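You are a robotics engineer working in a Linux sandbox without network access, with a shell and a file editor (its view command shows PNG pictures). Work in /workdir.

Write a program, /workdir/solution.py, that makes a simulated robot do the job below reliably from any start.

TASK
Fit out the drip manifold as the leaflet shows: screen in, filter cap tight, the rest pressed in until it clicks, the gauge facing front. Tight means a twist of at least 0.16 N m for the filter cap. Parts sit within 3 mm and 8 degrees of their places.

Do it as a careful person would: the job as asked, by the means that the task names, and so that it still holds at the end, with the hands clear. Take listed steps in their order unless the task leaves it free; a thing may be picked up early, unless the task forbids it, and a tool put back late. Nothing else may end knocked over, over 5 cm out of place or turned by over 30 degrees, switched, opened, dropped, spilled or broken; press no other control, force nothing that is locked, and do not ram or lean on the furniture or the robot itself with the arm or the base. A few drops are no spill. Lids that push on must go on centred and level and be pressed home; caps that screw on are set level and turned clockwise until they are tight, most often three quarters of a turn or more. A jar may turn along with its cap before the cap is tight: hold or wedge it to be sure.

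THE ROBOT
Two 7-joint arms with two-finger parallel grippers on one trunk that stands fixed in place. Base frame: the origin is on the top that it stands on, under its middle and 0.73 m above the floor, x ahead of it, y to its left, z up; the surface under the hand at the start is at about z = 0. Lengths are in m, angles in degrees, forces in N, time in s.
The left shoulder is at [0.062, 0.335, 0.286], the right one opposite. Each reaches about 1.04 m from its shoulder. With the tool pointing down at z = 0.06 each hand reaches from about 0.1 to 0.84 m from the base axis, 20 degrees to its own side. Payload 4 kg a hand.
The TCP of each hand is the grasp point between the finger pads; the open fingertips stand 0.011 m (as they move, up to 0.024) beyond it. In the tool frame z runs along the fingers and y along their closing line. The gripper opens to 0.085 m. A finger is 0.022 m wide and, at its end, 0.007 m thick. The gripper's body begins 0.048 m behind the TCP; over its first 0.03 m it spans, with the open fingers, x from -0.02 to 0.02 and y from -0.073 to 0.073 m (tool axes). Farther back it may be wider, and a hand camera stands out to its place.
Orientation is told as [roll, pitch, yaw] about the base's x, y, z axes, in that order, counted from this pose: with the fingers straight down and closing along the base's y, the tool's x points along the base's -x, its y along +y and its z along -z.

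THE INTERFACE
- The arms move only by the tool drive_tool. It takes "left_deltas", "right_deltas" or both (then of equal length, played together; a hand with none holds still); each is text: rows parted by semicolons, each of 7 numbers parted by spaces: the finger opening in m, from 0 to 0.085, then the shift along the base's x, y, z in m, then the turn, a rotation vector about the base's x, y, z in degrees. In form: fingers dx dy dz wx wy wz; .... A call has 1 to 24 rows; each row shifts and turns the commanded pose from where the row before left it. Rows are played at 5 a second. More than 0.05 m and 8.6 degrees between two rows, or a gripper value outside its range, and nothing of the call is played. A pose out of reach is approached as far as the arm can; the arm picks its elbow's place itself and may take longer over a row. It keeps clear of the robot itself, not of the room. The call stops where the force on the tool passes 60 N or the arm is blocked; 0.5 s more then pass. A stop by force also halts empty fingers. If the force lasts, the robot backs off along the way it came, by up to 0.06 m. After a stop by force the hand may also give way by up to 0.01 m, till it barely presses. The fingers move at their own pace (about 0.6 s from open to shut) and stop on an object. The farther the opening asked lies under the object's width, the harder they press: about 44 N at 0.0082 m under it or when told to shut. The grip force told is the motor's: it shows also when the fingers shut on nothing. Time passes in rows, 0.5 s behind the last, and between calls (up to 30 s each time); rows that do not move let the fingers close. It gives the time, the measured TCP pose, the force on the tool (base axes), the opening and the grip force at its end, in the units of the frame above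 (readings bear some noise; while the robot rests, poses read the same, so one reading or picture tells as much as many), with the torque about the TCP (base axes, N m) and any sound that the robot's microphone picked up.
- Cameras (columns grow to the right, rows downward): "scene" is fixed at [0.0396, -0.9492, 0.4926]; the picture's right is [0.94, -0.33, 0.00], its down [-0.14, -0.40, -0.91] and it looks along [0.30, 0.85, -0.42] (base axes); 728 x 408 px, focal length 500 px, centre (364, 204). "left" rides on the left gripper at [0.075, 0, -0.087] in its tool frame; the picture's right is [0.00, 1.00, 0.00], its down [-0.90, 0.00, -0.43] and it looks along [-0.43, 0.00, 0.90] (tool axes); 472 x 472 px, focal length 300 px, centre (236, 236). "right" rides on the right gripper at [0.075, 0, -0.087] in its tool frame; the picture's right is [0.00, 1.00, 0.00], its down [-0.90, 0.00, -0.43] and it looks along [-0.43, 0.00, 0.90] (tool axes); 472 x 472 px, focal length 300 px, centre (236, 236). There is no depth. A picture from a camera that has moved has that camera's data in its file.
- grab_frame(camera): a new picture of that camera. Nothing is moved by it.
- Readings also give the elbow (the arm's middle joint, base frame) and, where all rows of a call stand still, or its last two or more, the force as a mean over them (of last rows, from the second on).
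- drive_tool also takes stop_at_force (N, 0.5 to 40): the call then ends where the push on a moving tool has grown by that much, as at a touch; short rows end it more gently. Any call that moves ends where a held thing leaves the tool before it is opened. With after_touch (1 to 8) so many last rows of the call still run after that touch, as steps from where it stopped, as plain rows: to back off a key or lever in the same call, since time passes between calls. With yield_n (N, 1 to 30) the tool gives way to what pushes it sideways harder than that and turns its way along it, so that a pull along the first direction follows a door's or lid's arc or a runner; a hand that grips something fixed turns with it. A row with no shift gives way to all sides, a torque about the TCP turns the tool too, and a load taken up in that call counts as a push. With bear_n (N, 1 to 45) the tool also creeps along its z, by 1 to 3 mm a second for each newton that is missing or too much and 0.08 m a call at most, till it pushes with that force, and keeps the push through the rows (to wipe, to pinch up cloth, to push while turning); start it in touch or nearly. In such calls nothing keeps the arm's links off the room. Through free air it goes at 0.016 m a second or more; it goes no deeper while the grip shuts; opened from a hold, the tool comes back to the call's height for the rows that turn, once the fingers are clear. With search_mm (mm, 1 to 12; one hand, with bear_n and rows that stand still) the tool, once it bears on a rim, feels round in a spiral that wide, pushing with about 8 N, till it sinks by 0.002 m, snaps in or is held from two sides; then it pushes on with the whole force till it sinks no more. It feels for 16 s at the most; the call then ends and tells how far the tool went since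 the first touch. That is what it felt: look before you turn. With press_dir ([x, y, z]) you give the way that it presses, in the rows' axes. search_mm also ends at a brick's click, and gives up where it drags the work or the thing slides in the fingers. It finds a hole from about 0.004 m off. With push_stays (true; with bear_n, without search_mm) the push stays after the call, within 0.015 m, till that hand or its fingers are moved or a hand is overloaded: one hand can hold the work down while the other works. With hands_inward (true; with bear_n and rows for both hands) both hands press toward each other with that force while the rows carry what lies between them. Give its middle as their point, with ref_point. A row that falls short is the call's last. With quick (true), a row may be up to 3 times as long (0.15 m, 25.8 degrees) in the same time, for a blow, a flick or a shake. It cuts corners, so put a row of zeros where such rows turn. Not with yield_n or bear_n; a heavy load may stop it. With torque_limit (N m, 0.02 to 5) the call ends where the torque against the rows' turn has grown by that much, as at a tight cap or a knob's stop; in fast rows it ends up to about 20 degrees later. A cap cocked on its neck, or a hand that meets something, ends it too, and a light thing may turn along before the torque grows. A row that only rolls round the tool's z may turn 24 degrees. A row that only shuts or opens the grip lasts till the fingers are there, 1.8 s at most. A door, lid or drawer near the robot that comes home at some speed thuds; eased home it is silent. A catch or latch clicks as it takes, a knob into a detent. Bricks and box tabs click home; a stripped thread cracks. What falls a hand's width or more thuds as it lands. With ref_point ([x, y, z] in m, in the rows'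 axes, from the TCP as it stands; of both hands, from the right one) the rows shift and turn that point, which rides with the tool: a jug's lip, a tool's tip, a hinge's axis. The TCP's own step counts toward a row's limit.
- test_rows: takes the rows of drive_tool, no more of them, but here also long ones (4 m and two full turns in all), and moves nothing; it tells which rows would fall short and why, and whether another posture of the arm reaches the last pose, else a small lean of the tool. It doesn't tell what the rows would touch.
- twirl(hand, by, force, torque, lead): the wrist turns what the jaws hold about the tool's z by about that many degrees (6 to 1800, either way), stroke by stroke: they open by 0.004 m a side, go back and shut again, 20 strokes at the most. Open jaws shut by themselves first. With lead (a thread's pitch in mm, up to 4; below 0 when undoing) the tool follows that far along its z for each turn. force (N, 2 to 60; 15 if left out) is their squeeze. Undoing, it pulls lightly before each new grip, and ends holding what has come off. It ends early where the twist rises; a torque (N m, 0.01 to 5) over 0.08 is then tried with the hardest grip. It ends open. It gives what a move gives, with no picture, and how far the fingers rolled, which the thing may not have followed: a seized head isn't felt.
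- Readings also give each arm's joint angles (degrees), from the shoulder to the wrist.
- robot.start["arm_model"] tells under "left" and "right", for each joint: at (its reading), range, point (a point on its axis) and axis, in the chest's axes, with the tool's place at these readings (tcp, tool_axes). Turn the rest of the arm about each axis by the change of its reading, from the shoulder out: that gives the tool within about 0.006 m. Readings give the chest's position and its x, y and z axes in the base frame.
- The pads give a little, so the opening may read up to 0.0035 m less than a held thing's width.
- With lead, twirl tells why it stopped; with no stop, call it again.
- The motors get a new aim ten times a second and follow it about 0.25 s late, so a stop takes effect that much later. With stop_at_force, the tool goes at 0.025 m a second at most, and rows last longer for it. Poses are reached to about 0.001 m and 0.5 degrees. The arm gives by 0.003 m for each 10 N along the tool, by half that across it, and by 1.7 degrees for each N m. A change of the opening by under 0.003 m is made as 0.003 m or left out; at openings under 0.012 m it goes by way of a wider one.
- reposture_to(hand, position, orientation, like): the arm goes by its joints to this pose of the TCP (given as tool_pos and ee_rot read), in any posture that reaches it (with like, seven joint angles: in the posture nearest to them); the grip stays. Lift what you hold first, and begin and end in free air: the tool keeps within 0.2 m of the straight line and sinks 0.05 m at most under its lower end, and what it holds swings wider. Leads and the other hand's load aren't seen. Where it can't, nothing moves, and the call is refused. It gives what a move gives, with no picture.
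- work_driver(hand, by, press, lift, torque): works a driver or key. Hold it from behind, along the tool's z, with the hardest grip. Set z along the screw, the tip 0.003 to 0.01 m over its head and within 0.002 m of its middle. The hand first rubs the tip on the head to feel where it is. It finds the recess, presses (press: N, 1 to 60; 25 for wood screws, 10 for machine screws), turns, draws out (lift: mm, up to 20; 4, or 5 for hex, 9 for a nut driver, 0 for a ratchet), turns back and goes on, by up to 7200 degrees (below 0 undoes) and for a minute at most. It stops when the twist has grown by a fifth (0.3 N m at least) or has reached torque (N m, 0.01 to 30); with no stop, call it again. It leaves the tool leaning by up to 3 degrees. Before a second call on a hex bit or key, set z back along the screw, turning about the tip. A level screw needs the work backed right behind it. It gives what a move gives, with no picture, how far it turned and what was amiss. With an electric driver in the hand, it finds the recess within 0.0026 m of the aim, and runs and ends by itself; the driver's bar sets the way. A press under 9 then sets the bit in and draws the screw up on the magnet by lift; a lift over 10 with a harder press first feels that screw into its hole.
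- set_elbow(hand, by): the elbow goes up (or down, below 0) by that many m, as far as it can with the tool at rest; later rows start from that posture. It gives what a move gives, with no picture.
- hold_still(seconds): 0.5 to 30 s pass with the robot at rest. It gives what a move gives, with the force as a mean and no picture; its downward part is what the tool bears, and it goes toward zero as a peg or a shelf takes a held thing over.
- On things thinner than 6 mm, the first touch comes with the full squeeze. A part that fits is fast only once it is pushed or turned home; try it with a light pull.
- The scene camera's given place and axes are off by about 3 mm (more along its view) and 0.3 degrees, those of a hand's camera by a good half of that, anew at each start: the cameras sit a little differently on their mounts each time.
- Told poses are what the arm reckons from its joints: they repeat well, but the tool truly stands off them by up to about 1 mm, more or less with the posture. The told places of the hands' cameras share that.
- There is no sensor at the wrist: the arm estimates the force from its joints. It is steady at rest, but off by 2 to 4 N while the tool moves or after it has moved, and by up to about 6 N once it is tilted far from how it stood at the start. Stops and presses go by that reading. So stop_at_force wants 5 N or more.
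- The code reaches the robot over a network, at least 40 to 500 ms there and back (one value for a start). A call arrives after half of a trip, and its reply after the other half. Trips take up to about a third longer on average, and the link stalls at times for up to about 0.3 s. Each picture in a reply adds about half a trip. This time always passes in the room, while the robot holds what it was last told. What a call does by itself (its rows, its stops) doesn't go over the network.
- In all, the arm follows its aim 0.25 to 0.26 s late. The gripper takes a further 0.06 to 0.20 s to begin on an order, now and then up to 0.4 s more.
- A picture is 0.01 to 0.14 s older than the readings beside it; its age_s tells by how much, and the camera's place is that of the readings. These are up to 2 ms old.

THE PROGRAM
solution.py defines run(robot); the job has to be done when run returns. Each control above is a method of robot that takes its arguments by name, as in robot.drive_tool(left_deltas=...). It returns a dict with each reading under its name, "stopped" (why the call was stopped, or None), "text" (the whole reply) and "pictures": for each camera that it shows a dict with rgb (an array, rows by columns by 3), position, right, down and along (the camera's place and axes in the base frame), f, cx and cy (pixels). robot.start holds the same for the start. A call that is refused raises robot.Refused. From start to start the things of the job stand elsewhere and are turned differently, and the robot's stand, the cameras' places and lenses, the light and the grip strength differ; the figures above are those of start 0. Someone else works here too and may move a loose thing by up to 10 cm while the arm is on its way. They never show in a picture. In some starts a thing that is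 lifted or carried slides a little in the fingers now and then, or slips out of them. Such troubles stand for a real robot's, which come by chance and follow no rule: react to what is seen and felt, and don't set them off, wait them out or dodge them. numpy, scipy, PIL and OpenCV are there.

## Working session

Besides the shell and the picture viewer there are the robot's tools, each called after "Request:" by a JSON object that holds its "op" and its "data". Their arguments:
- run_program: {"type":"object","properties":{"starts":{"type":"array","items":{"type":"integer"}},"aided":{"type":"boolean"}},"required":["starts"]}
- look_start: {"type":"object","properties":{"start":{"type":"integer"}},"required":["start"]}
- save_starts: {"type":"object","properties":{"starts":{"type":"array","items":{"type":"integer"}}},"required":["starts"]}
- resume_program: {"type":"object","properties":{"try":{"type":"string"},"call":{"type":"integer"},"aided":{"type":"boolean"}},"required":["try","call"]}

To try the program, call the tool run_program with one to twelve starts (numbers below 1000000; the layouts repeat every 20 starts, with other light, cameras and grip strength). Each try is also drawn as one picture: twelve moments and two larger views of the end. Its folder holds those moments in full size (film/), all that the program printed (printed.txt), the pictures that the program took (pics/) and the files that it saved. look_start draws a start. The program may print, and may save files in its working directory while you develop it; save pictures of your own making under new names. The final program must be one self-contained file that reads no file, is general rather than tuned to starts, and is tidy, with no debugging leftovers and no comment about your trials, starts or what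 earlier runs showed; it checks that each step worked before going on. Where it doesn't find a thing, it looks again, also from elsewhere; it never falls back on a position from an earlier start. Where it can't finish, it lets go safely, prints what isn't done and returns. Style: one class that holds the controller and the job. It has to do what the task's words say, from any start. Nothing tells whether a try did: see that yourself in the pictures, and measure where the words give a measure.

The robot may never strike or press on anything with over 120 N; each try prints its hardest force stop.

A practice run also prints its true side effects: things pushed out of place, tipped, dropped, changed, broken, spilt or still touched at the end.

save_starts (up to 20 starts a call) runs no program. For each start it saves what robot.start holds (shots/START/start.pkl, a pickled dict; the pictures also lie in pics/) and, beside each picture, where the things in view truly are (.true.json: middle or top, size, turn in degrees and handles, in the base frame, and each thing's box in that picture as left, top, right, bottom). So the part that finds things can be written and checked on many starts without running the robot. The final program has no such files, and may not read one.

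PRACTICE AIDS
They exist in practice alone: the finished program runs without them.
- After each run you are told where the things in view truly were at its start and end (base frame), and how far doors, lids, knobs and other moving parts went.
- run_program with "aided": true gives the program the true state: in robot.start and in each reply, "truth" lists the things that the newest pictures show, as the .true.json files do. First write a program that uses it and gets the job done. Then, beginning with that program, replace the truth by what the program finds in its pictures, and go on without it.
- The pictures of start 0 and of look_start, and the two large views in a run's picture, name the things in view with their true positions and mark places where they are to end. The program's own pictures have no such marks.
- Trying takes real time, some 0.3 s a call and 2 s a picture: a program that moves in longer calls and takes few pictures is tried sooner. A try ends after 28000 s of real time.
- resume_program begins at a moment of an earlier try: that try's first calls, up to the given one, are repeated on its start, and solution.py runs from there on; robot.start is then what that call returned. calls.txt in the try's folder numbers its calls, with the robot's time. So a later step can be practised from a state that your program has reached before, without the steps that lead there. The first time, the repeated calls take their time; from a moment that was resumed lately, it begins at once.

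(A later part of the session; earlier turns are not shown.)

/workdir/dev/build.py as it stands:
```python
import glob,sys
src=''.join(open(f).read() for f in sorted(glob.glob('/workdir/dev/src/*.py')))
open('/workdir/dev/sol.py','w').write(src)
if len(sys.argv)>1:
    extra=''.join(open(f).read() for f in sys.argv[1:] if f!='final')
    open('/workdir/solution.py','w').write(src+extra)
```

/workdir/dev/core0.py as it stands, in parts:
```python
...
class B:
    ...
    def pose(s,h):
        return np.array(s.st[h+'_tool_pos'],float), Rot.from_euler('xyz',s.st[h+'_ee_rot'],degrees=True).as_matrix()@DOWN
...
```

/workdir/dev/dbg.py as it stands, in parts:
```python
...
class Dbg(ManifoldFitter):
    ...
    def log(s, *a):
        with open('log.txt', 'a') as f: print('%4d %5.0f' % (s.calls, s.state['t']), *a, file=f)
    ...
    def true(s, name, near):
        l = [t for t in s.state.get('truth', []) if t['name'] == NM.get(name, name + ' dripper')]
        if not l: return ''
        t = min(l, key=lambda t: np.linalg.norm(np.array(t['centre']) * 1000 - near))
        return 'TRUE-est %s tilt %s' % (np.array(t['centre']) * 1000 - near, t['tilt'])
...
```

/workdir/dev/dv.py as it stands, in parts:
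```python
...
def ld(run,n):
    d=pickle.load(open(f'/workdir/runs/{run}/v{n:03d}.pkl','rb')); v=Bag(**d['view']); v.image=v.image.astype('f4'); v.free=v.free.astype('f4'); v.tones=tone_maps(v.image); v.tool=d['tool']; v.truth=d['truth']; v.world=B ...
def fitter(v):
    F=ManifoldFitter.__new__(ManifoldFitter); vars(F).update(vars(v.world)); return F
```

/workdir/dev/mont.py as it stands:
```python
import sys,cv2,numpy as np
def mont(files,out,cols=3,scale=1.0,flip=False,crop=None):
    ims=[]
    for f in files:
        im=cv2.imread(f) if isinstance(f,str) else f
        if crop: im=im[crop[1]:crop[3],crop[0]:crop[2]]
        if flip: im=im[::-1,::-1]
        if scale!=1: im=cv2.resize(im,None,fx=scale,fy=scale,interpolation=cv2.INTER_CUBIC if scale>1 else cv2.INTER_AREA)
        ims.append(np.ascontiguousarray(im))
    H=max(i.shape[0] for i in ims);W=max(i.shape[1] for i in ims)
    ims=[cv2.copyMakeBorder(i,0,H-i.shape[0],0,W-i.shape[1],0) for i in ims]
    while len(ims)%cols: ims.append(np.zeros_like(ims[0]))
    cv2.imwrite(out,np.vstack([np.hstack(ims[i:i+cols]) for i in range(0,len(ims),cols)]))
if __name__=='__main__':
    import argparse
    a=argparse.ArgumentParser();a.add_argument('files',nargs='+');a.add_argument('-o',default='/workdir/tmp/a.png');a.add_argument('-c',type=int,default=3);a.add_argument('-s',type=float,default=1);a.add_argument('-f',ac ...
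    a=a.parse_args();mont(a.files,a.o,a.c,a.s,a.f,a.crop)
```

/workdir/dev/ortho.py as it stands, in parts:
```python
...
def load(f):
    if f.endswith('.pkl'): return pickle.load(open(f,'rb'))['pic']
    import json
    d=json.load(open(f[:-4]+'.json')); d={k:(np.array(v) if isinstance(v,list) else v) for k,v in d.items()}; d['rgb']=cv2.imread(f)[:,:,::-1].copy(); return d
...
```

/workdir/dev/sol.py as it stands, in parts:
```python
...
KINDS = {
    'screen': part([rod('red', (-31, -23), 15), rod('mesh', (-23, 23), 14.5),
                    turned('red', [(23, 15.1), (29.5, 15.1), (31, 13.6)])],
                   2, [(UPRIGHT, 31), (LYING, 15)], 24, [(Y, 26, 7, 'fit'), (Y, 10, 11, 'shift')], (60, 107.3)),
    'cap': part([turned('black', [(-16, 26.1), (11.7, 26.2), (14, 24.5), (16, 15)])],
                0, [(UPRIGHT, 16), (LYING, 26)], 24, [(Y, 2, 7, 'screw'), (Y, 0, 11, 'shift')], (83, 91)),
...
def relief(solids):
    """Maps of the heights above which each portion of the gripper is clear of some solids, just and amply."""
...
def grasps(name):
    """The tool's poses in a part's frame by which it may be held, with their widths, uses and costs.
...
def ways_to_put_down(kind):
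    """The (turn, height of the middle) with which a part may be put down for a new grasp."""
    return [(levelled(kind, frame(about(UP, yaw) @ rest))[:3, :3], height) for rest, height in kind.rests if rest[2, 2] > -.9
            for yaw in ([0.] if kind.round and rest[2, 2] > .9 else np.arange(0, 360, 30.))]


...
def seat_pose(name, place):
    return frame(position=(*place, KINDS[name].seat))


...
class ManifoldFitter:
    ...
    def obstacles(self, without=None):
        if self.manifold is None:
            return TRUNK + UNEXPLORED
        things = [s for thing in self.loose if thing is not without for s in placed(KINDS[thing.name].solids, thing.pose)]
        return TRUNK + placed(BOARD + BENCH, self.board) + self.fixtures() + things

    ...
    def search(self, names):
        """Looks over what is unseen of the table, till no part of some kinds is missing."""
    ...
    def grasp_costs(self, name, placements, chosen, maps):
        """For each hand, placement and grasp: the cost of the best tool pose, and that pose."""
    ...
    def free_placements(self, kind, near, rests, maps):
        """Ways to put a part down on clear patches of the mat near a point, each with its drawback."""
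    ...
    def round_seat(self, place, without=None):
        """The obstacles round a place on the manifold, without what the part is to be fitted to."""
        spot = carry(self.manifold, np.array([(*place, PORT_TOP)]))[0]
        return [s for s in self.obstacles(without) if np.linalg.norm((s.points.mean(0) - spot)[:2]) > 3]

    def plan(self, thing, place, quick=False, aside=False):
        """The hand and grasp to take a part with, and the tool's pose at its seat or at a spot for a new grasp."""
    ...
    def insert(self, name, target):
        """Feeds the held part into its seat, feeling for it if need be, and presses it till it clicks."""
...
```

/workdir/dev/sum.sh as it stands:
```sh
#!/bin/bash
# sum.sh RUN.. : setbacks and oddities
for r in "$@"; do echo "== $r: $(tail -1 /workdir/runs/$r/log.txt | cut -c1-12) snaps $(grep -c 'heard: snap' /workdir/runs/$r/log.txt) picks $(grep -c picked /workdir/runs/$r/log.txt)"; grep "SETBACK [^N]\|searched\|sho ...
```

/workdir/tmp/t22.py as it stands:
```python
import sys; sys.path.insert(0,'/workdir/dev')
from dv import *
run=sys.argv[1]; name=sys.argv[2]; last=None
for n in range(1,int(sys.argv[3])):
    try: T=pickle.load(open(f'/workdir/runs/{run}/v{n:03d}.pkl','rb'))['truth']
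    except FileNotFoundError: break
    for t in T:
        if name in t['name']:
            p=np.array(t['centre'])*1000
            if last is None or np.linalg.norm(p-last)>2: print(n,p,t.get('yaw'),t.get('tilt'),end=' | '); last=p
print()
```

View /workdir/runs/022_start10/film.png

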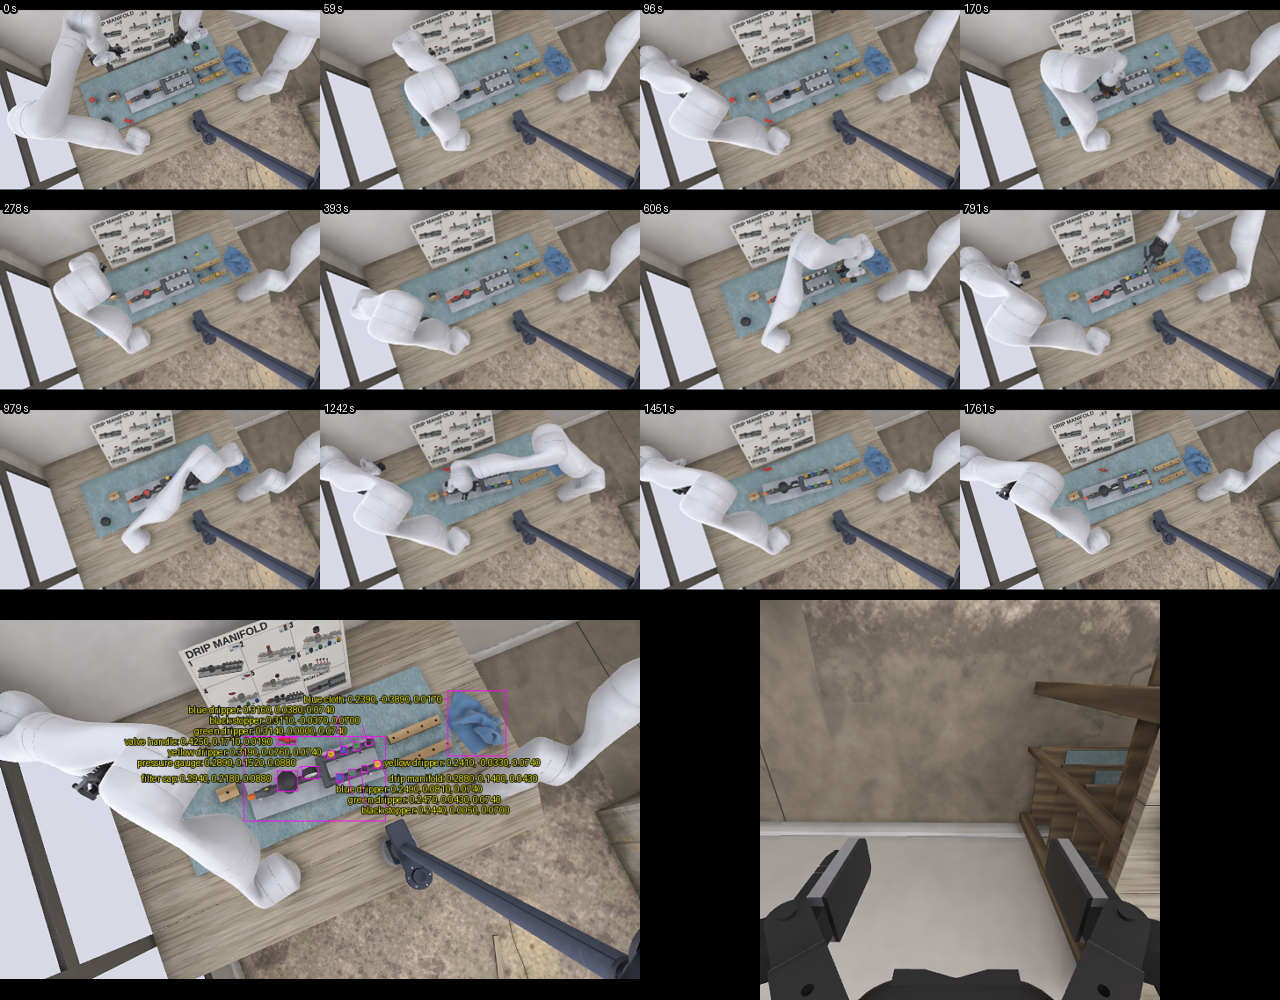

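```bash
cd /workdir; cat dev/dv.py; cat tmp/t12.py; cat tmp/t13.py | head -70
```

```text
import sys; sys.path.insert(0,'/workdir/dev')
from sol import *
import pickle,glob,time,os
from mont import mont
np.set_printoptions(precision=2,suppress=True,linewidth=200)
def tool_of(st,h): return frame(Rotation.from_euler('xyz',st[h+'_ee_rot'],degrees=True).as_matrix()@DOWN,np.array(st[h+'_tool_pos'])*1000)
def mkview(f,gain=None,h=None):
    d=pickle.load(open(f,'rb')); p=d['pic']; st=d['st']
    h=h or min(SIDE,key=lambda h:np.linalg.norm(np.array(st[h+'_tool_pos'])-p['position']))
    v=Bag(hand=h,raw=p['rgb'],image=p['rgb'].astype('f4'),eye=np.array(p['position'])*1000,axes=Rotation.from_matrix([p['right'],p['down'],p['along']]).as_matrix(),focal=p['f'],centre=np.array([p['cx'],p['cy']])-.5,st=st,name=os.path.basename(f)[:-4],tool=tool_of(st,h))
    fi,li,bo=gripper(min(85,st[h+'_width']*1000)); v.mask=paint(fi+li+bo[:1],v.tool,v)>0
    free=~grown(v.mask,6); free[:4]=free[-4:]=False; free[:,:4]=free[:,-4:]=False; v.free=free.astype('f4')
    return v
def balance(V):
    for h in SIDE:
        W=[v for v in V if v.hand==h]
        if not W: continue
        g=next(x for x in (white_balance(v.raw) for v in sorted(W,key=lambda v:v.name not in ('s_right1','s_left1'))) if x is not None)
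        for v in V:
            if v.hand==h: v.image=(v.raw*g).astype('f4'); v.tones=tone_maps(v.image); v.gain=g
def show(v,items,Z=1.5,crop=None,gamma=1):
    im=cv2.resize((255*(v.image[:,:,::-1].clip(0,255)/255)**gamma).astype('u1'),None,fx=Z,fy=Z,interpolation=cv2.INTER_CUBIC); U=[]
    for solids,pose in items:
        P=outline(placed(solids,pose),v,1.5)[0]
        if len(P):
            u=(project(v,P)+.5)*Z-.5; U.append(u)
            for x in u: cv2.circle(im,tuple(np.round(x).astype(int)),0,(255,0,255),-1)
    if crop and U:
        c=np.vstack(U); c=(c.min(0)+c.max(0))/2; im=cv2.getRectSubPix(im,(crop,crop),tuple(map(float,c)))
    return im
def truth(V): 
    T={}
    for v in V:
        for t in v.st.get('truth',[]): T[(t['name'],tuple(t['centre']))]=t
    return list(T.values())
def ld(run,n):
    d=pickle.load(open(f'/workdir/runs/{run}/v{n:03d}.pkl','rb')); v=Bag(**d['view']); v.image=v.image.astype('f4'); v.free=v.free.astype('f4'); v.tones=tone_maps(v.image); v.tool=d['tool']; v.truth=d['truth']; v.world=Bag(**d['world']); return v
def fitter(v):
    F=ManifoldFitter.__new__(ManifoldFitter); vars(F).update(vars(v.world)); return F
import sys; sys.path.insert(0,'/workdir/dev')
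from dv import *
import json
NM={'filter screen':'screen','filter cap':'cap','valve handle':'handle','pressure gauge':'gauge','blue dripper':'blue','green dripper':'green','yellow dripper':'yellow','black stopper':'stopper'}
rng=np.random.default_rng(int(sys.argv[1])); OUT=pickle.load(open('/workdir/tmp/parts.pkl','rb'))
def lean(p): return round(np.degrees(np.arccos(min(1,-p[2,2]))))
def why(F,thing):
    G=grasps(thing.name); P=(alike(KINDS[thing.name],thing.pose)[:,None]@G.poses).reshape(-1,4,4); w=np.tile(G.widths,len(P)//len(G.widths)); ok=(P[:,2,2]<-.56)&(abs(P[:,2,1])<.38); P=P[ok]; w=w[ok]
    maps=relief(F.obstacles(thing))
    for h in SIDE:
        e=F.effort(h,P); e2=F.effort(h,shifted(P,60*UP)); ok=np.isfinite(e+e2)
        H=np.array([[headroom(m[0],c,p[None])[0] for m,c in zip(maps,gripper_skin(x,PLAY))] for p,x in zip(P[ok],w[ok])]).reshape(-1,3)
        print('   ',h,len(P),np.isfinite(e).sum(),ok.sum(),[(int(w[ok][i]),lean(P[ok][i]),H[i].round(1).tolist()) for i in np.argsort(-H.min(1))[:4]])
for i in map(int,sys.argv[2:]):
    th={}
    for c in ['scene','left','right']:
        for t in json.load(open(f'/workdir/shots/{i}/pics/000_{c}.true.json'))['things']: th[(t['name'],tuple(t.get('centre',())))]=t
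    T={t['name']:t for t in th.values()}; s=pickle.load(open(f'/workdir/shots/{i}/start.pkl','rb'))
    F=ManifoldFitter(Bag(start=s)); F.hand='left'
    F.board=frame(position=np.array(T['manifold work board']['centre'])*(1000,1000,0)); F.manifold=frame(about(UP,T['drip manifold']['yaw']),np.array(T['drip manifold']['centre'])*1000-(0,0,43))
    for t in th.values():
        if t['name'] in NM:
            n=NM[t['name']]; k=KINDS[n]; yaw=t['yaw'] if not k.round else rng.uniform(0,360); c=np.array(t['centre'])*1000
            p=frame(about(UP,yaw)@about(X,float(t['tilt'])),c)
            if 100+i in OUT and k.round: p=min((r[3] for r in OUT[100+i] if r[0]==n),key=lambda p:np.linalg.norm(p[:3,3]-c)).copy(); p[:3,3]=c; p[:3,:3]=p[:3,:3] if t['tilt']>30 else np.eye(3)
            if t['tilt']==90: h=[h for r,h in k.rests if abs(r[2,2])<.1][0]; p[2,3]=h+(9 if c[2]>13 else 0)
            F.loose.append(Bag(name=n,pose=levelled(k,p)))
    o=[]; t0=time.time()
    for name,place in SEATS:
        th=[t for t in F.loose if t.name==name]
        if th:
            thing=min(th,key=lambda t:F.plan(t,place,True).cost); txt=name[:3]+':'
            for k in range(4):
                P=F.plan(thing,place)
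                if P.cost==np.inf:
                    txt+='NONE'+str(thing.pose[:3,3].round())+str(thing.pose[:3,2]); why(F,thing); break
                F.hand=P.hand; txt+=f"{P.hand[0]}w{P.width}{'s' if P.skew else ''},{lean(P.pick)}>{lean(P.target)}({P.cost:.1f}) "
                if P.seats: break
                thing.pose=levelled(KINDS[name],P.target@np.linalg.inv(P.grasp))
            o.append(txt); F.loose=[t for t in F.loose if t is not thing]
        F.fitted.append((name,place))
    print(i,'%.0fs'%(time.time()-t0),*o)
# offline: random lying parts in awkward places -> grasp or shove?   t13.py SEED RUN VIEW REGION N [name]
import sys; sys.path.insert(0,'/workdir/dev')
from dv import *
rng=np.random.default_rng(int(sys.argv[1])); v=ld(sys.argv[2],int(sys.argv[3])); F=fitter(v); F.failed=[]; F.loose=[]; F.held=None
region,N=sys.argv[4],int(sys.argv[5]); name=sys.argv[6] if len(sys.argv)>6 else 'blue'; K=KINDS[name]; r=[h for R,h in K.rests if abs(R[2,2])<.1][0]
B=F.board[:3,3]*(1,1,0); obs=F.obstacles(); sk=skin(K.solids,2)
def depth(P):
    pts=carry(P,sk); d=0
    for s in obs:
        if np.linalg.norm(np.clip(P[:3,3],s.points.min(0),s.points.max(0))-P[:3,3])<35: d=max(d,-(pts@s.planes[:,:3].T+s.planes[:,3]).max(1).min())
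    return d
def lying(p,yaw): 
    p=np.array(p,float); return levelled(K,frame(about(UP,yaw)@LYING,np.r_[p[:2],max(grounds(F.supports(),np.r_[p[:2],0],0))+r+(0.3)]))
def sample_pose():
    while 1:
        yaw=rng.uniform(0,360)
        if region=='groove': P=lying(B+(rng.uniform(178,188),rng.uniform(-220,220),0),rng.choice([0,180])+rng.uniform(-6,6)); P[2,3]=rng.uniform(9.5,13.5); return P
        if region=='racks': p=B+(rng.uniform(-125,10),rng.uniform(-425,-230),0)
        if region=='man': p=carry(F.manifold,np.array([[rng.uniform(-220,220),rng.uniform(-85,85),0]]))[0]
        if region=='pipes': p=carry(F.manifold,np.array([[rng.uniform(40,200),rng.uniform(-25,25),0]]))[0]
        if region=='table':
            p=B+(rng.uniform(-420,365),rng.uniform(-594,594),0)
            if F.margin(p)>0 or p[0]-B[0]>170 and abs(p[1]-B[1])<290: continue
        P=lying(p,yaw); d=depth(P)
        if d<.4 and (region=='table' or depth(P@frame(position=(0,0,0)))<.4 and max(depth(shifted(P,3*w)) for w in (X,-X,Y,-Y))>.5 or rng.random()<.1): return P
place=SEATS[-1][1]; bad=0; t0=time.time()
for i in range(N):
    th=Bag(name=name,pose=sample_pose()); F.loose=[th]; F.failed=[]; txt=f"{(th.pose[:3,3]-B).round()} ax{th.pose[:2,2].round(1)} "; show_=False
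    for k in range(4):
        c=F.plan(th,place,quick=True).cost; txt+=f'c{c:.1f} '
        if c<10: break
        t1=time.time(); P=F.plan_shove(th); show_=True
        if P is None: txt+='NOSHOVE '; break
        txt+=f"shove {P.hand[0]} {P.shift[:2].round()} lean{np.degrees(np.arccos(-P.start[2,2]-1e-9)):.0f} {time.time()-t1:.0f}s "; F.failed.append(P.start)
        new=lying(th.pose[:3,3]+P.shift,np.degrees(np.arctan2(th.pose[1,2],th.pose[0,2]))+90)
        if region=='groove' and abs(new[1,3]-B[1])<290: new[2,3]=th.pose[2,3]
        th.pose=new
    bad+=c==np.inf
    if show_: print(txt, 'FAIL'*int(c==np.inf))
print(region,'bad',bad,'of',N,'%.0fs'%(time.time()-t0))
```

```bash
cd /workdir; python3 dev/build.py; cat > tmp/t30.py <<'E'
import sys; sys.path.insert(0,'/workdir/dev')
from dv import *
v=ld('022_start10',29); F=fitter(v); F.failed=list(F.failed)
print([(t.name,t.pose[:3,3].round()) for t in F.loose], len(F.failed), F.hand)
th=[t for t in F.loose if t.name=='cap'][0]; place=(-78,0)
print(F.plan(th,place,quick=True).cost, F.plan(th,place).cost)
name='cap'; options=grasps(name); maps=relief(F.obstacles(th))
pick,pp=F.grasp_costs(name,[th.pose],options.costs<np.inf,maps)
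lean=lambda p: round(np.degrees(np.arccos(min(1,-p[2,2]))))
for h in (0,1):
    for g in np.argsort(pick[h,0])[:5]:
        if pick[h,0,g]<np.inf: print(h,g,pick[h,0,g].round(2),lean(pp[h,0,g]),options.fits[g],pp[h,0,g][:3,3])
dr,pl=F.free_placements(KINDS[name],th.pose[:3,3],ways_to_put_down(KINDS[name]),maps)
print(np.unique(pl[:,:2,3],axis=0),len(pl))
there,tp=F.grasp_costs(name,pl,options.costs<np.inf,maps)
print(there.min(2).round(1))
seat=F.manifold@seat_pose(name,place)
final,fp=F.grasp_costs(name,[seat],options.fits,relief(F.round_seat(place,th)))
print(final.min(2), options.fits.sum())
E
python3 tmp/t30.py
```

```text
[('stopper', array([397., -94.,  17.])), ('handle', array([178., 365.,  16.])), ('blue', array([ 270., -203.,   19.])), ('yellow', array([ 226., -218.,   30.])), ('green', array([ 411., -237.,   18.])), ('yellow', array([ 393., -163.,   18.])), ('blue', array([ 261., -121.,   19.])), ('stopper', array([161.,  91.,   9.])), ('green', array([422., 152.,  20.])), ('cap', array([226., 485.,  25.])), ('gauge', array([346., 389.,  45.]))] 0 left
4.3007121381799225 inf
0 88 0.14 25 False [228.23 485.96  43.12]
0 190 0.14 25 False [226.54 485.2   37.11]
0 175 0.14 25 False [226.54 485.2   37.11]
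0 73 0.14 25 False [228.23 485.96  43.12]
0 71 0.16 15 False [226.62 485.61  42.53]
1 11 0.45 45 False [231.92 470.89  34.39]
1 78 0.45 45 False [228.68 477.97  42.16]
1 95 0.45 45 False [228.68 477.97  42.16]
1 180 0.45 45 False [227.04 481.61  36.16]
1 197 0.45 45 False [227.04 481.61  36.16]
[[244.54 468.91]
 [304.54 508.91]
 [384.54 488.91]
 [424.54 308.91]] 52
[[ 0.1  0.1  0.3  0.2  0.1  0.1  0.1  0.1  0.3  0.3  0.1  0.1  0.1 -0.   0.   0.   0.   0.   0.   0.   0.   0.   0.   0.   0.   0.  -0.   0.   0.   0.   0.   0.   0.   0.   0.   0.   0.   0.   0.
   0.1  0.1  0.1  0.1  0.1  0.1  0.1  0.1  0.1  0.1  0.1  0.1  0.1]
 [ 0.3  inf  0.7  inf  inf  inf  inf  inf  0.7  inf  inf  inf  inf  inf  inf  inf  inf  inf  inf  inf  inf  inf  inf  inf  inf  inf  0.1  0.1  0.3  inf  0.4  0.1  0.1  0.1  0.3  inf  0.4  0.1  0.1
   1.2  1.2  inf  inf  inf  inf  inf  1.2  inf  inf  inf  inf  inf]]
[[inf]
 [ 0.]] 6
```

```bash
cd /workdir; cat > tmp/t31.py <<'E'
import sys; sys.path.insert(0,'/workdir/dev')
from dv import *
lean=lambda p: round(np.degrees(np.arccos(min(1,-p[2,2]))))
for n in (35,38,40,41):
    v=ld('022_start10',n); F=fitter(v); F.failed=list(F.failed)
    print(n,[(t.name,t.pose[:3,3].round()) for t in F.loose if t.name in('handle','cap','gauge')], len(F.failed), F.hand)
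    th=[t for t in F.loose if t.name=='handle']
    if not th: continue
    th=th[0]; place=(-140,0)
    print(th.pose[:3,:3].round(1).tolist(),F.plan(th,place,quick=True).cost, F.plan(th,place).cost)
    name='handle'; options=grasps(name); maps=relief(F.obstacles(th))
    pick,pp=F.grasp_costs(name,[th.pose],options.costs<np.inf,maps)
    for h in (0,1):
        for g in np.argsort(pick[h,0])[:3]:
            if pick[h,0,g]<np.inf: print('  ',h,g,pick[h,0,g].round(2),options.costs[g].round(1),options.widths[g],lean(pp[h,0,g]),options.fits[g],pp[h,0,g][:3,3])
seat=F.manifold@seat_pose(name,place)
final,fp=F.grasp_costs(name,[seat],options.fits,relief(F.round_seat(place,th)))
print(final.min(2), options.fits.sum(), seat[:3,3])
E
python3 tmp/t31.py; grep -n "v3[3-9] note\|v4[0-9] note\|v5[0-9] note" runs/022_start10/log.txt
```

```text
35 [('handle', array([486., 490.,  16.])), ('gauge', array([346., 390.,  45.])), ('cap', array([234., 489.,  33.]))] 1 left
[[0.5, -0.0, -0.9], [0.9, 0.0, 0.5], [0.0, -1.0, 0.0]] 4.351219916039263 4.384404304662283
   0 596 0.01 3.0 39 1 False [484.85 495.76  32.84]
   0 597 0.01 3.0 39 1 False [484.85 495.76  32.84]
   0 571 0.01 2.7 39 1 False [484.77 489.76  32.75]
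38 [('gauge', array([346., 390.,  45.])), ('cap', array([234., 489.,  33.])), ('handle', array([424., 470.,  17.]))] 1 left
[[0.9, -0.0, -0.5], [0.5, -0.0, 0.9], [-0.0, -1.0, -0.0]] 4.320962057864839 4.352390572247935
   0 361 0.01 2.7 39 0 False [422.8  470.59  33.37]
   0 373 0.01 3.0 39 0 False [419.77 465.42  33.4 ]
   0 387 0.01 3.0 39 0 False [425.84 475.77  33.34]
40 [('cap', array([234., 489.,  33.])), ('handle', array([485., 469.,  16.])), ('gauge', array([346., 388.,  45.]))] 2 left
[[0.9, 0.0, -0.5], [0.5, 0.0, 0.9], [0.0, -1.0, 0.0]] inf inf
41 [('cap', array([234., 489.,  33.])), ('handle', array([485., 469.,  16.])), ('gauge', array([346., 388.,  45.]))] 2 left
[[0.9, 0.0, -0.5], [0.5, 0.0, 0.9], [0.0, -1.0, 0.0]] inf inf
[[0.25]
 [0.05]] 120 [274.88 270.53  73.91]
48: 113   228   v34 note han[387 490  16] gau[346 390  45] cap[234 489  33]
53: 122   253   v36 note han[483 490  16]
59: 137   278   v39 note han[424 470  16] gau[346 388  45]
63: 145   299   v41 note han[475 485  16]
71: 155   319   v43 note cap[238 485  35] han[399 443  19]
73: 159   323   v45 note gau[346 390  45] han[400 443  20] sto[246 475  17]
77: 167   338   v48 note gau[345 390  45] han[402 444  19]
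89: 187   382   v51 note cap[237 494  35]
90: 189   387   v52 note gre[423 151  18]
91: 191   393   v53 note cap[226 484  25] gau[345 389  45]
92: 193   397   v54 note gre[423 150  18] sto[317 102  31]
93: 195   400   v55 note sto[167  86  17] han[248 353  17] sto[350 402  32]
96: 202   420   v57 note cap[226 486  25] gau[345 391  45]
99: 207   438   v58 note gau[345 393  45] gau[214 487  18]
100: 210   444   v59 note gre[422 151  18] sto[157  83   8] han[208 338  19]
```

```bash
cd /workdir; awk '$1>=155 && $1<=250' runs/022_start10/log.txt | sed -E 's/ +/ /g; s/\[ /[/g' | cut -c1-220; python3 tmp/t22.py 022_start10 'valve handle' 200 | head -20
```

```text
 155 319 v43 note cap[238 485 35] han[399 443 19]
 155 319 searched [] 1063
 159 323 v45 note gau[346 390 45] han[400 443 20] sto[246 475 17]
 159 323 plan handle [399.8 442.7 20. ] axis [2. 2. 9.] t0.75 e0.57 TRUE-est [1.2 1.3 -1. ] tilt 180 | left cost 1.9 w 15 lean 17 25 seats 0.2s
 161 330 SETBACK RuntimeError: the handle is no longer where it was
 163 334 set_e l {'by': 0.3} p [404.4 441.3 142. ] F [0.7, 0.9, 1.1] w 28.8 g 0 ['left hand out of reach, approached as far as the arm can: row 1']
 167 338 v48 note gau[345 390 45] han[402 444 19]
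 167 338 plan handle [401.9 443.9 18.9] axis [-0. -0. 10.] t0.85 e0.61 TRUE-est [-0.9 0.1 0.1] tilt 180 | left cost 0.7 w 15 lean 25 25 seats 0.2s
 171 350 drive l {'stop_at_force': 9} p [401.7 448.9 38.5] F [-0.3, 1.1, 0.2] w 28.5 g 0 []
 173 353 v49 picked w 14.7 g 46 q [-22. 40. 19. 109. -35. 58. -20.]
 176 359 v50 line fit [-0.2 -0.9 -1.5] 1deg s0.51 TRUE-est [0.4 1.6 -0.6] tilt 179 corr [0.1 0.9 1.5] z 93.5 q [32. 22. -14. 132. 31. 49. 19.]
 178 364 drive l {'stop_at_force': 6} p [275. 266.2 100.7] F [1.4, -0.5, 1.1] w 14.7 g 46 ["stopped in row 13 (left hand): the force on the tool changed by as much as was asked; the commanded pose now lies on the row's l
 179 366 drive l {'stop_at_force': 7} p [275. 266.2 100.7] F [0.9, 0.6, 1.9] w 14.7 g 46 ["stopped in row 2 (left hand): the force on the tool changed by as much as was asked; the commanded pose now lies on the row's lin
 180 368 drive l {'bear_n': 29.64} p [274.9 266.1 100.6] F [-0.3, 1.8, 29.0] w 14.7 g 46 []
 181 369 drive l {'bear_n': 41.04} p [275. 266.1 100.5] F [-0.6, 2.1, 40.6] w 14.7 g 46 []
 183 373 see_home handle
 183 373 SETBACK RuntimeError: a place is out of reach
 184 375 SEARCH ['handle'] 1040
 187 382 v51 note cap[237 494 35]
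 189 387 v52 note gre[423 151 18]
 191 393 v53 note cap[226 484 25] gau[345 389 45]
 193 397 v54 note gre[423 150 18] sto[317 102 31]
 195 400 v55 note sto[167 86 17] han[248 353 17] sto[350 402 32]
 195 400 searched [] 749
 197 408 set_e r {'by': 0.3} p [140.3 -719.9 220. ] F [-1.5, -2.2, -1.0] w 32.8 g 0 ['right hand out of reach, approached as far as the arm can: row 1']
 202 420 v57 note cap[226 486 25] gau[345 391 45]
 202 420 SEARCH ['handle'] 1224
 203 426 set_e r {'by': 0.3} p [310.3 355.9 121.3] F [-3.4, 0.6, 1.3] w 85.1 g 0 ['right hand out of reach, approached as far as the arm can: row 1']
 207 438 v58 note gau[345 393 45] gau[214 487 18]
 210 444 v59 note gre[422 151 18] sto[157 83 8] han[208 338 19]
 210 444 searched [] 1067
 214 453 v61 note
 214 453 SEARCH ['handle'] 1224
 216 459 v62 note cap[225 485 25] gau[345 390 45] han[231 241 26]
 216 459 searched [] 1124
 220 465 v64 note
 220 465 SEARCH ['handle'] 1221
 222 472 v65 note gau[345 390 45] han[230 271 25] sto[163 82 17] sto[236 469 17]
 222 472 searched [] 1121
 226 480 v67 note gau[346 389 49]
 226 480 SEARCH ['handle'] 1221
 228 487 v68 note cap[224 486 25] gau[345 390 45] sto[157 80 8] han[227 295 26]
 228 487 searched [] 1119
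 232 495 v70 note gau[345 389 45]
 232 495 SEARCH ['handle'] 1220
 234 502 v71 note cap[225 486 25] gau[345 390 45] sto[166 84 21]
 236 507 v72 note cap[225 485 25] gau[345 390 45] han[239 241 28]
 236 507 searched [] 1073
 240 513 v74 note
 240 513 SETBACK LookupError: no loose handle is seen
 241 520 STEP gauge (-12, 0)
 245 525 v76 note cap[226 485 25] gau[346 390 45]
 245 525 plan gauge [345.6 389.5 44.9] axis [0. -0. 10.] t0.90 e0.88 TRUE-est [-0.6 0.5 0.1] tilt 0 | left cost 0.3 w 42 lean 15 15 seats 0.2s
 249 537 drive l {'stop_at_force': 9} p [346.1 389.9 73.6] F [1.2, 0.0, -0.3] w 55.2 g 0 []
1 [178. 366.  17.] -134.0 90 | 33 [386. 490.  17.] -121.0 90 | 35 [482. 490.  17.] -89.0 90 | 38 [424. 470.  17.] -150.0 90 | 40 [474. 485.  17.] -78.0 90 | 43 [401. 444.  19.] -97.0 180 | 50 [276. 272.  95.] 90.0 179 | 51 [275. 272.  81.] 90.0 180 | 141 [468. 255.  17.] 78.0 90 | 
```

```bash
cd /workdir; grep -n "ELBOW\|blocked\|travel failed\|SETBACK [^N]" runs/022_start1/log.txt | sed -E 's/ +/ /g' | cut -c1-330; grep -n "board" runs/022_start1/log.txt | cut -c1-120; grep -l ELBOW runs/0[12]*/log.txt; grep -h ELBOW runs/0[12]*/log.txt | wc -l
```

```text
58: 134 359 drive l {} p [530.5 311.2 141.6] F [-1.0, 9.6, -8.1] w 52.0 g 25 ['the left upper arm leant on something, up to 243 N', 'hardest press of base, trunk or arm so far: 209 N', 'stops so far: 1', 'stopped in row 19 (left hand): the arm was blocked (upper arm on something outside); the commanded pose is now the measured o
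59: 134 359 ELBOW [0.2111, 0.4671, 0.654]
60: 134 359 travel failed the left hand did not arrive: stopped in row 19 (left hand): the arm was blocked (upper arm on something outside); the commanded pose is now the measured one to [465.6 243.6 48.5] gap [132.1 23.7] q [-40. 30. -40. 124. -1. 5. 59.] want [[19.0, 45.0, 132.0, -98.0, 45.0, 176.0], [19.0, 45.0, 132.0, 82.0, 
61: 134 359 SETBACK RuntimeError: the left hand did not arrive: stopped in row 19 (left hand): the arm was blocked (upper arm on something outside); the commanded pose is now the measured one
62: 135 360 drive l {} p [534.4 304.9 151. ] F [3.6, -1.6, -1.8] w 52.0 g 24 ['the left upper arm leant on something, up to 162 N', 'hardest press of base, trunk or arm so far: 209 N', 'stops so far: 2', 'stopped in row 1 (left hand): the arm was blocked (upper arm on something outside); the commanded pose is now the measured on
63: 135 360 ELBOW [0.206, 0.4739, 0.6529]
64: 136 362 drive l {} p [533.9 312.6 147.1] F [-0.5, 0.9, 3.6] w 52.0 g 24 ['the left upper arm leant on something, up to 91 N', 'hardest press of base, trunk or arm so far: 209 N', 'stops so far: 3', 'stopped in row 1 (left hand): the arm was blocked (upper arm on something outside); the commanded pose is now the measured one'
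65: 136 362 ELBOW [0.207, 0.4771, 0.6521]
66: 136 362 travel failed the left hand did not arrive: stopped in row 1 (left hand): the arm was blocked (upper arm on something outside); the commanded pose is now the measured one to [446.4 296.6 47.7] gap [133.4 110.4] q [-43. 30. -43. 124. -0. 5. 61.] want [[7.0, 60.0, 76.0, -15.0, 86.0, -15.0], [7.0, 60.0, 76.0, 165.0, -86
68: 137 364 ELBOW [0.163, 0.4621, 0.6721]
12:  33    64 board [374.4 -68.6] man [324.6 -71.1   1. ] [ -0.1  -0.  -90.2] {'left': array([-0.7,  0.3,  0.6,  0. ,  0
runs/016_start12/log.txt
runs/016_start2/log.txt
runs/016_start3/log.txt
runs/016_start5/log.txt
runs/022_start1/log.txt
16
```

```bash
cd /workdir; sed -n 50,72p runs/022_start1/log.txt | sed -E 's/ +/ /g; s/\[ /[/g' | cut -c1-520 | grep -v "^ *13[56]"; grep -h ELBOW runs/016*/log.txt | cut -c1-60; grep -h "board \[" runs/016*/log.txt runs/02*/log.txt | cut -c1-70
```

```text
 115 318 drive l {'stop_at_force': 9} p [215.1 186.5 36. ] F [-1.2, -2.0, 0.3] w 32.8 g 0 []
 117 321 v30 picked w 20.1 g 28 q [53. 32. -3. 128. 15. 44. 8.]
 120 330 drive l {'stop_at_force': 7} p [433.5 292.8 37.5] F [2.2, 0.9, -0.5] w 20.1 g 28 []
 123 335 set_e l {'by': 0.3} p [433. 293.9 82. ] F [-0.3, 2.4, -0.2] w 34.3 g 0 ['left hand out of reach, approached as far as the arm can: row 1']
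 127 341 v32 note han[435 289 17] gau[394 189 45]
 127 341 plan handle [434.7 289.1 16.5] axis [9. 5. 0.] t0.96 e0.85 TRUE-est [0.3 0.9 0.5] tilt 90 | left cost 4.7 w 52 lean 45 45 [465.6 243.6 33.5] 1.7s
 131 352 drive l {'stop_at_force': 9} p [447.9 295.7 31.8] F [0.8, 0.4, -2.2] w 65.3 g 0 []
 133 355 v33 picked w 52.0 g 24 q [0. 59. 14. 77. -24. 90. -7.]
 134 359 drive l {} p [530.5 311.2 141.6] F [-1.0, 9.6, -8.1] w 52.0 g 25 ['the left upper arm leant on something, up to 243 N', 'hardest press of base, trunk or arm so far: 209 N', 'stops so far: 1', 'stopped in row 19 (left hand): the arm was blocked (upper arm on something outside); the commanded pose is now the measured one']
 134 359 ELBOW [0.2111, 0.4671, 0.654]
 134 359 travel failed the left hand did not arrive: stopped in row 19 (left hand): the arm was blocked (upper arm on something outside); the commanded pose is now the measured one to [465.6 243.6 48.5] gap [132.1 23.7] q [-40. 30. -40. 124. -1. 5. 59.] want [[19.0, 45.0, 132.0, -98.0, 45.0, 176.0], [19.0, 45.0, 132.0, 82.0, -45.0, -4.0]]
 134 359 SETBACK RuntimeError: the left hand did not arrive: stopped in row 19 (left hand): the arm was blocked (upper arm on something outside); the commanded pose is now the measured one
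 137 364 drive l {} p [533.5 311.8 200.2] F [0.7, 1.1, 1.7] w 52.0 g 24 ['the left upper arm leant on something, up to 56 N', 'hardest press of base, trunk or arm so far: 209 N', 'stops so far: 3']
 137 364 ELBOW [0.163, 0.4621, 0.6721]
 138 368 drive l {} p [366.7 296.7 47.5] F [-0.3, 2.0, -2.2] w 52.0 g 24 ['hardest press of base, trunk or arm so far: 209 N', 'stops so far: 3']
 139 370 drive l {'stop_at_force': 7} p [366.8 296.8 32.6] F [0.3, -0.2, -2.0] w 52.0 g 24 ['hardest press of base, trunk or arm so far: 209 N', 'stops so far: 3']
 140 371 drive l {} p [366.7 296.7 32.7] F [0.3, -0.4, -1.7] w 66.0 g 0 ['hardest press of base, trunk or arm so far: 209 N', 'stops so far: 3']
 141 373 drive l {} p [366.4 296.9 78.1] F [-0.6, -0.4, -0.3] w 66.0 g 0 ['hardest press of base, trunk or arm so far: 209 N', 'stops so far: 3']
  10    17   SETBACK ['    v = super().picture(); s.n += 1',
  14    25   SETBACK ['    v = super().picture(); s.n += 1',
  17    27   SETBACK ['    v = super().picture(); s.n += 1',
  10    36   SETBACK ['    v = super().picture(); s.n += 1',
  14    45   SETBACK ['    v = super().picture(); s.n += 1',
  17    48   SETBACK ['    v = super().picture(); s.n += 1',
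  10    21   SETBACK ['    v = super().picture(); s.n += 1',
  14    30   SETBACK ['    v = super().picture(); s.n += 1',
  18    35   SETBACK ['    v = super().picture(); s.n += 1',
  10    35   SETBACK ['    v = super().picture(); s.n += 1',
  14    43   SETBACK ['    v = super().picture(); s.n += 1',
  17    45   SETBACK ['    v = super().picture(); s.n += 1',
  40    77 board [374.4 -68.8] man [324.2 -71.5   0.9] [ -0.1  -0.  -9
  55   117 board [374.3 -67.5] man [325.4 -69.3   0.6] [ -0.    0.  -8
  51    96 board [327.3  29.5] man [274.3  29.6  -0. ] [ -0.1   0.  -9
  31    60 board [374.5 131.8] man [324.7 129.8   0.1] [ -0.2  -0.  -9
  32    62 board [376.8 -68.3] man [331.9  44.9  -1.2] [ 0.1 -0.6  5.4
  29    66 board [377.6  34.4] man [321.8  45.7  -0.8] [-0.1 -0.6 10.7
  33    64 board [374.4 -68.6] man [324.6 -71.1   1. ] [ -0.1  -0.  -9
  49    96 board [321.8 132.1] man [274.7 130.7  -0.4] [  0.    0.1 -9
  34    68 board [322.7  79.7] man [274.3  79.3   0. ] [ -0.2  -0.  -9
  35    67 board [372.7  79.7] man [325.7  80.5  -1.3] [  0.1   0.  -8
 172   342 board [325.7  30.4] man [274.5  29.7  -0.1] [ -0.1   0.  -9
  24    41 board [374.8 -19.9] man [324.8 -20.7   1. ] [ -0.1  -0.  -9
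```

```bash
cd /workdir; python3 - <<'E'
import re,glob,numpy as np
Q=[]
for f in sorted(glob.glob('runs/019*/log.txt')+glob.glob('runs/02*/log.txt')):
    for l in open(f):
        m=re.search(r' q \[([^\]]*)\]',l)
        if m and ('picked' in l or ' line ' in l): Q.append([float(x) for x in m.group(1).replace('.',' ').split()])
Q=np.array(Q); print(len(Q))
print('bend<0',(Q[:,5]<0).sum(),'bend<20',(Q[:,5]<20).sum(),'|roll|>60',(abs(Q[:,4])>60).sum(),'|roll|>90',(abs(Q[:,4])>90).sum())
print('q3 pct',np.percentile(abs(Q[:,2]),[50,80,90,95,99,100]))
print(Q[Q[:,5]<15].astype(int))
E
for r in 4 8 13; do echo == $r; N=12 dev/sum.sh 022_start$r; done
```

```text
514
bend<0 4 bend<20 20 |roll|>60 12 |roll|>90 1
q3 pct [18.   35.   44.   54.   71.74 88.  ]
[[  56   62  -11   76  -25  -11   33]
 [  39   51  -32  103  -51   -3  -91]
 [ -45   48  -47  138   -3  -17   63]
 [  30   61  -33   84  -14    4   58]
 [  26   34  -32  111  -14   14   53]
 [  40   51  -30  102  -37    0 -104]
 [  30   72  -43   69   -4   10   61]
 [  89   67   38   73   27    9  -78]
 [  -8   51  -43  115   -1    2   61]
 [  20   61  -39   89  -19    9   76]
 [  42   52  -22   92  -14    4   44]
 [  75   58   16   86  -21  -12   -1]]
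== 4
== 022_start4:  653  1372 E snaps 9 picks 22
 172 342 searched ['cap', 'green'] 0
 219 431 SETBACK the cap did not settle on its neck
 296 683 drive r {'bear_n': 10, 'search_mm': 4} p [273.4 173.6 91.4] F [0.6, 0.9, 3.3] w 14.7 g 47 ['the right tool went since the
 313 713 drive r {'bear_n': 10, 'search_mm': 4} p [274.2 42.3 118.6] F [-0.3, -0.7, 1.4] w 17.8 g 47 ['the right tool went since t
 358 811 searched [] 1002
 424 931 drive l {'bear_n': 10, 'search_mm': 4} p [ 324.4 -110.6 90.7] F [0.6, -1.6, 2.8] w 18.9 g 46 ['the left tool went since t
 470 1022 SETBACK the blue is no longer where it was
 544 1172 drive l {'bear_n': 10, 'search_mm': 4} p [254.6 -73.9 89. ] F [0.5, -1.3, 3.3] w 18.9 g 47 ['the left tool went since th
 551 1185 SETBACK a place is out of reach
 552 1189 SETBACK a place is out of reach
 553 1190 SETBACK a place is out of reach
 554 1192 SETBACK a place is out of reach
== 8
== 022_start8:  729  1458 E snaps 9 picks 19
 200 472 SETBACK the green is no longer where it was
 207 482 SETBACK the green is no longer where it was
 217 506 SETBACK the green is no longer where it was
 226 523 SETBACK the green is no longer where it was
 237 545 searched [] 1107
 242 552 shove green [184.7 88. 5.9] ('right', array([ 0., 20., 0.]), array([184.7, 51.3, 30. ])) 4.1s
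 312 696 drive r {'bear_n': 10, 'search_mm': 4} p [ 359.4 -214.9 88.1] F [5.9, 7.6, 4.5] w 15.6 g 38 ['the right tool went since t
 505 1043 searched ['green'] 0
 647 1310 searched [] 51
 651 1315 shove green [402.9 582.9 9.7] None 2.0s
 651 1315 SETBACK LookupError: the green cannot be grasped where it is
 722 1444 shove green [402.9 583.5 9.2] None 2.0s
== 13
== 022_start13:  599  1338 E snaps 9 picks 21
 35 67 searched [] 516
 109 321 repos l 
 322 773 searched ['blue'] 0
 345 820 searched [] 1057
 371 871 SETBACK the green slipped out of the fingers
 378 889 searched [] 1097
 472 1066 shove green [554.8 -87.5 11.3] ('right', array([ 1., -280., 0.]), array([536.5, -62.8, 36.2])) 1.1s
 488 1103 searched [] 966
 493 1109 shove green [556. -97. 9.5] ('left', array([ -0., -280., 0.]), array([539. , -55. , 35.6])) 2.0s
 512 1165 searched [] 1040
 516 1169 shove green [ 564.9 -166.5 9.5] None 3.9s
 516 1169 SETBACK LookupError: the green cannot be grasped where it is
```

```bash
cd /workdir; awk '$1<=40 || ($1>=165 && $1<=225)' runs/022_start4/log.txt | sed -E 's/ +/ /g; s/\[ /[/g' | grep -v "note$" | cut -c1-200; python3 tmp/t22.py 022_start4 'filter cap' 70 | cut -c1-400;  python3 - <<'E'
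import json
th={}
for c in ['scene','left','right']:
    for t in json.load(open(f'/workdir/shots/4/pics/000_{c}.true.json'))['things']: th[(t['name'],tuple(t.get('centre',())))]=t
print([(n,[round(x*1000) for x in c],t.get('tilt')) for (n,c),t in th.items()])
E
```

```text
 2 4 set_e r {'by': 0.3} p [423.8 -180.1 360.9] F [-0.3, 1.1, 0.7] w 85.1 g 0 ['right hand out of reach, approached as far as the arm can: row 1']
 13 20 v5 note han[166 257 7] sto[168 -3 17] gre[130 -144 9] yel[384 -194 18] blu[408 -254 18] yel[255 -315 18] sto[374 -299 17] blu[127 -91 9] gre[364 -364 18]
 24 41 v9 note cap[245 364 25] han[166 258 12] gau[345 290 45]
 24 41 SEARCH ['screen'] 754
 26 45 v10 note han[166 263 8] gre[129 -145 9] blu[126 -92 9] sto[166 -3 17]
 28 49 v11 note cap[245 364 25] gau[345 291 45] han[168 256 16]
 30 56 set_e r {'by': 0.3} p [140.6 -720.5 220.7] F [-0.4, -0.1, 0.9] w 85.1 g 0 ['right hand out of reach, approached as far as the arm can: row 1']
 32 59 v12 note yel[255 -316 19]
 34 61 v13 note yel[255 -316 19] gre[131 -145 9] sto[128 -90 8]
 35 64 set_e r {'by': 0.3} p [228.4 -252.4 140.6] F [-0.2, 1.8, 0.6] w 85.1 g 0 ['right hand out of reach, approached as far as the arm can: row 1']
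 37 65 v14 note gre[130 -145 10] sto[128 -91 7]
 39 69 v15 note yel[385 -193 18] blu[409 -254 18] sto[375 -299 17] sto[371 -362 21]
 172 342 searched ['cap', 'green'] 0
 172 342 board [325.7 30.4] man [274.5 29.7 -0.1] [-0.1 0. -90. ] {'left': array([-0.5, -0.2, 2.1, -0.1, -0.1, -0. ]), 'right': array([0.6, 0.1, -0.5, -0.1, 0. , -0. ])}
 172 342 STEP screen (-78, 0)
 176 348 v60 note cap[244 362 25] scr[354 359 40] gau[345 289 45]
 176 348 plan screen [354.1 359.4 40.1] axis [-0. -0. 10.] t0.92 e0.87 TRUE-est [-0.1 0.6 -0.1] tilt 0 | left cost 0.2 w 30 lean 15 15 seats 0.3s
 180 358 drive l {'stop_at_force': 9} p [354.8 361.7 84.9] F [2.0, -1.2, 1.4] w 42.7 g 0 []
 182 360 v61 picked w 30.4 g 36 q [-10. 24. 7. 120. -14. 49. -23.]
 184 364 v62 line fit [-0.5 -0.7 0.3] 1deg s0.90 TRUE-est [-0.7 0.3 0.1] tilt 1 corr [0.3 -0.2 -0.4] z 104.5 q [27. 23. -16. 111. -2. 60. -27.]
 186 368 drive l {'stop_at_force': 6} p [277. 107.4 144.8] F [0.8, -2.1, 0.2] w 30.4 g 36 []
 187 373 drive l {'stop_at_force': 7} p [277. 107.2 105.1] F [2.4, -2.3, 1.1] w 30.4 g 37 ["stopped in row 17 (left hand): the force on the tool changed by as much as was asked; the commanded pose now
 189 376 see_home screen
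 191 378 v63 stands True TRUE-est [0.4 -0.7 0.1] tilt 0
 191 378 STEP cap (-78, 0)
 195 383 v65 note cap[245 362 25] gau[345 289 45] han[168 252 17]
 195 383 plan cap [244.8 362.3 25.3] axis [0. 0. 10.] t0.96 e0.94 TRUE-est [0.2 0.7 -0.3] tilt 0 | left cost 1.6 w 52 lean 25 25 [385.6 386.3 43.2] 1.2s
 199 393 drive l {'stop_at_force': 9} p [248.3 362.8 43.6] F [2.0, -2.8, 1.2] w 64.8 g 0 []
 201 395 v66 picked w 52.2 g 37 q [-8. 30. 2. 129. -0. 45. 3.]
 203 401 drive l {'stop_at_force': 7} p [385.9 386.4 43.8] F [0.6, -0.7, 1.8] w 52.2 g 36 []
 209 409 v68 note cap[385 389 25] gau[345 289 45]
 209 409 plan cap [384.6 388.9 25.3] axis [-0. 0. 10.] t0.91 e0.98 TRUE-est [0.4 0.1 -0.3] tilt 0 | left cost 0.1 w 52 lean 0 0 seats 0.3s
 213 420 drive l {'stop_at_force': 9} p [385. 388.8 41.1] F [-0.2, -0.8, 0.5] w 64.8 g 0 []
 215 423 v69 picked w 50.4 g 27 q [11. 28. 29. 128. -27. 30. -82.]
 217 428 v70 line fit [3.7 -1.5 -2.9] 0deg s0.62 TRUE-est [0.2 -0.1 -6.9] tilt 0 corr [-2.3 0.3 1.7] z 98.4 q [42. 18. -4. 127. 2. 35. -32.]
 219 431 drive l {'stop_at_force': 6} p [272.9 108.1 114.4] F [1.2, -0.7, 0.5] w 50.4 g 27 ["stopped in row 5 (left hand): the force on the tool changed by as much as was asked; the commanded pose now
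 219 431 SETBACK RuntimeError: the cap did not settle on its neck
 222 438 drive l {'stop_at_force': 7} p [384.7 389.5 48.9] F [0.5, -0.6, 1.9] w 50.4 g 26 ["stopped in row 4 (left hand): the force on the tool changed by as much as was asked; the commanded pose now 
1 [245. 363.  25.] -114.0 0 | 67 [385. 389.  25.] 164.0 0 | 
[('drip manifold', [275, 30, 43], 0), ('filter screen', [354, 360, 40], 0), ('filter cap', [245, 363, 25], 0), ('valve handle', [169, 254, 17], 90), ('pressure gauge', [345, 290, 45], 0), ('blue dripper', [407, -253, 19], 90), ('green dripper', [129, -144, 10], 90), ('black stopper', [374, -298, 17], 90), ('yellow dripper', [254, -315, 19], 90), ('yellow dripper', [383, -193, 19], 90), ('blue dripper', [126, -91, 10], 90), ('green dripper', [364, -363, 19], 90), ('black stopper', [166, -3, 17], 90), ('manifold leaflet', [608, 31, 138], 0), ('manifold work board', [325, 30, 12], 0)]
```

```bash
cd /workdir; awk '$1>=39 && $1<=172' runs/022_start4/log.txt | sed -E 's/ +/ /g; s/\[ /[/g' | grep  "note .\|SEARCH" | cut -c1-160 | head -24; cat tmp/v1.py; python3 tmp/v1.py 022_start4 13 14 15 16 17 18
```

```text
 39 69 v15 note yel[385 -193 18] blu[409 -254 18] sto[375 -299 17] sto[371 -362 21]
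 42 77 v16 note gau[345 289 45] scr[354 360 40] cap[254 359 36]
 44 81 v17 note cap[245 363 25] han[170 253 18]
 47 86 v18 note scr[354 359 40] cap[244 362 25] gau[345 289 45] han[158 247 8]
 50 91 v19 note cap[245 362 25] han[160 245 8]
 58 105 v21 note sto[58 634 8]
 64 116 v23 note sto[160 4 8] blu[127 -92 10] gre[129 -145 9]
 73 141 v25 note gre[129 -145 9] blu[127 -92 10]
 83 165 v28 note gre[130 -145 10] blu[127 -92 10]
 86 175 v29 note han[170 251 19] sto[159 -7 18]
 98 202 v33 note blu[127 -92 10] gre[130 -145 9]
 101 205 v34 note gre[130 -145 9] blu[127 -92 10]
 115 234 v39 note han[169 254 16]
 117 238 v40 note han[169 252 16] sto[235 358 22]
 123 251 v42 note gre[130 -145 9] blu[127 -92 9]
 129 264 v44 note han[169 253 17]
 150 300 v50 note sto[615 635 8]
 160 324 v54 note sto[62 636 7]
import sys; sys.path.insert(0,'/workdir/dev')
from dv import *
run=sys.argv[1]; ims=[]
for n in map(int,sys.argv[2:]):
    v=ld(run,n); w=ld(run,n+1).world
    im=show(v,[(KINDS[t.name].solids,t.pose) for t in w.loose],1)
    for s in TRUNK:
        c=s.points
        if ((c-v.eye)@v.axes[2]).max()>10:
            h=cv2.convexHull(project(v,c).clip(-5000,5000).astype('i4')); cv2.polylines(im,[h],True,(0,255,0),1)
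    cv2.putText(im,f'{n} {v.hand} eye {v.eye.round()}',(5,15),0,.45,(0,255,255),1); ims.append(im)
mont(ims,'/workdir/tmp/a.png',3)
```

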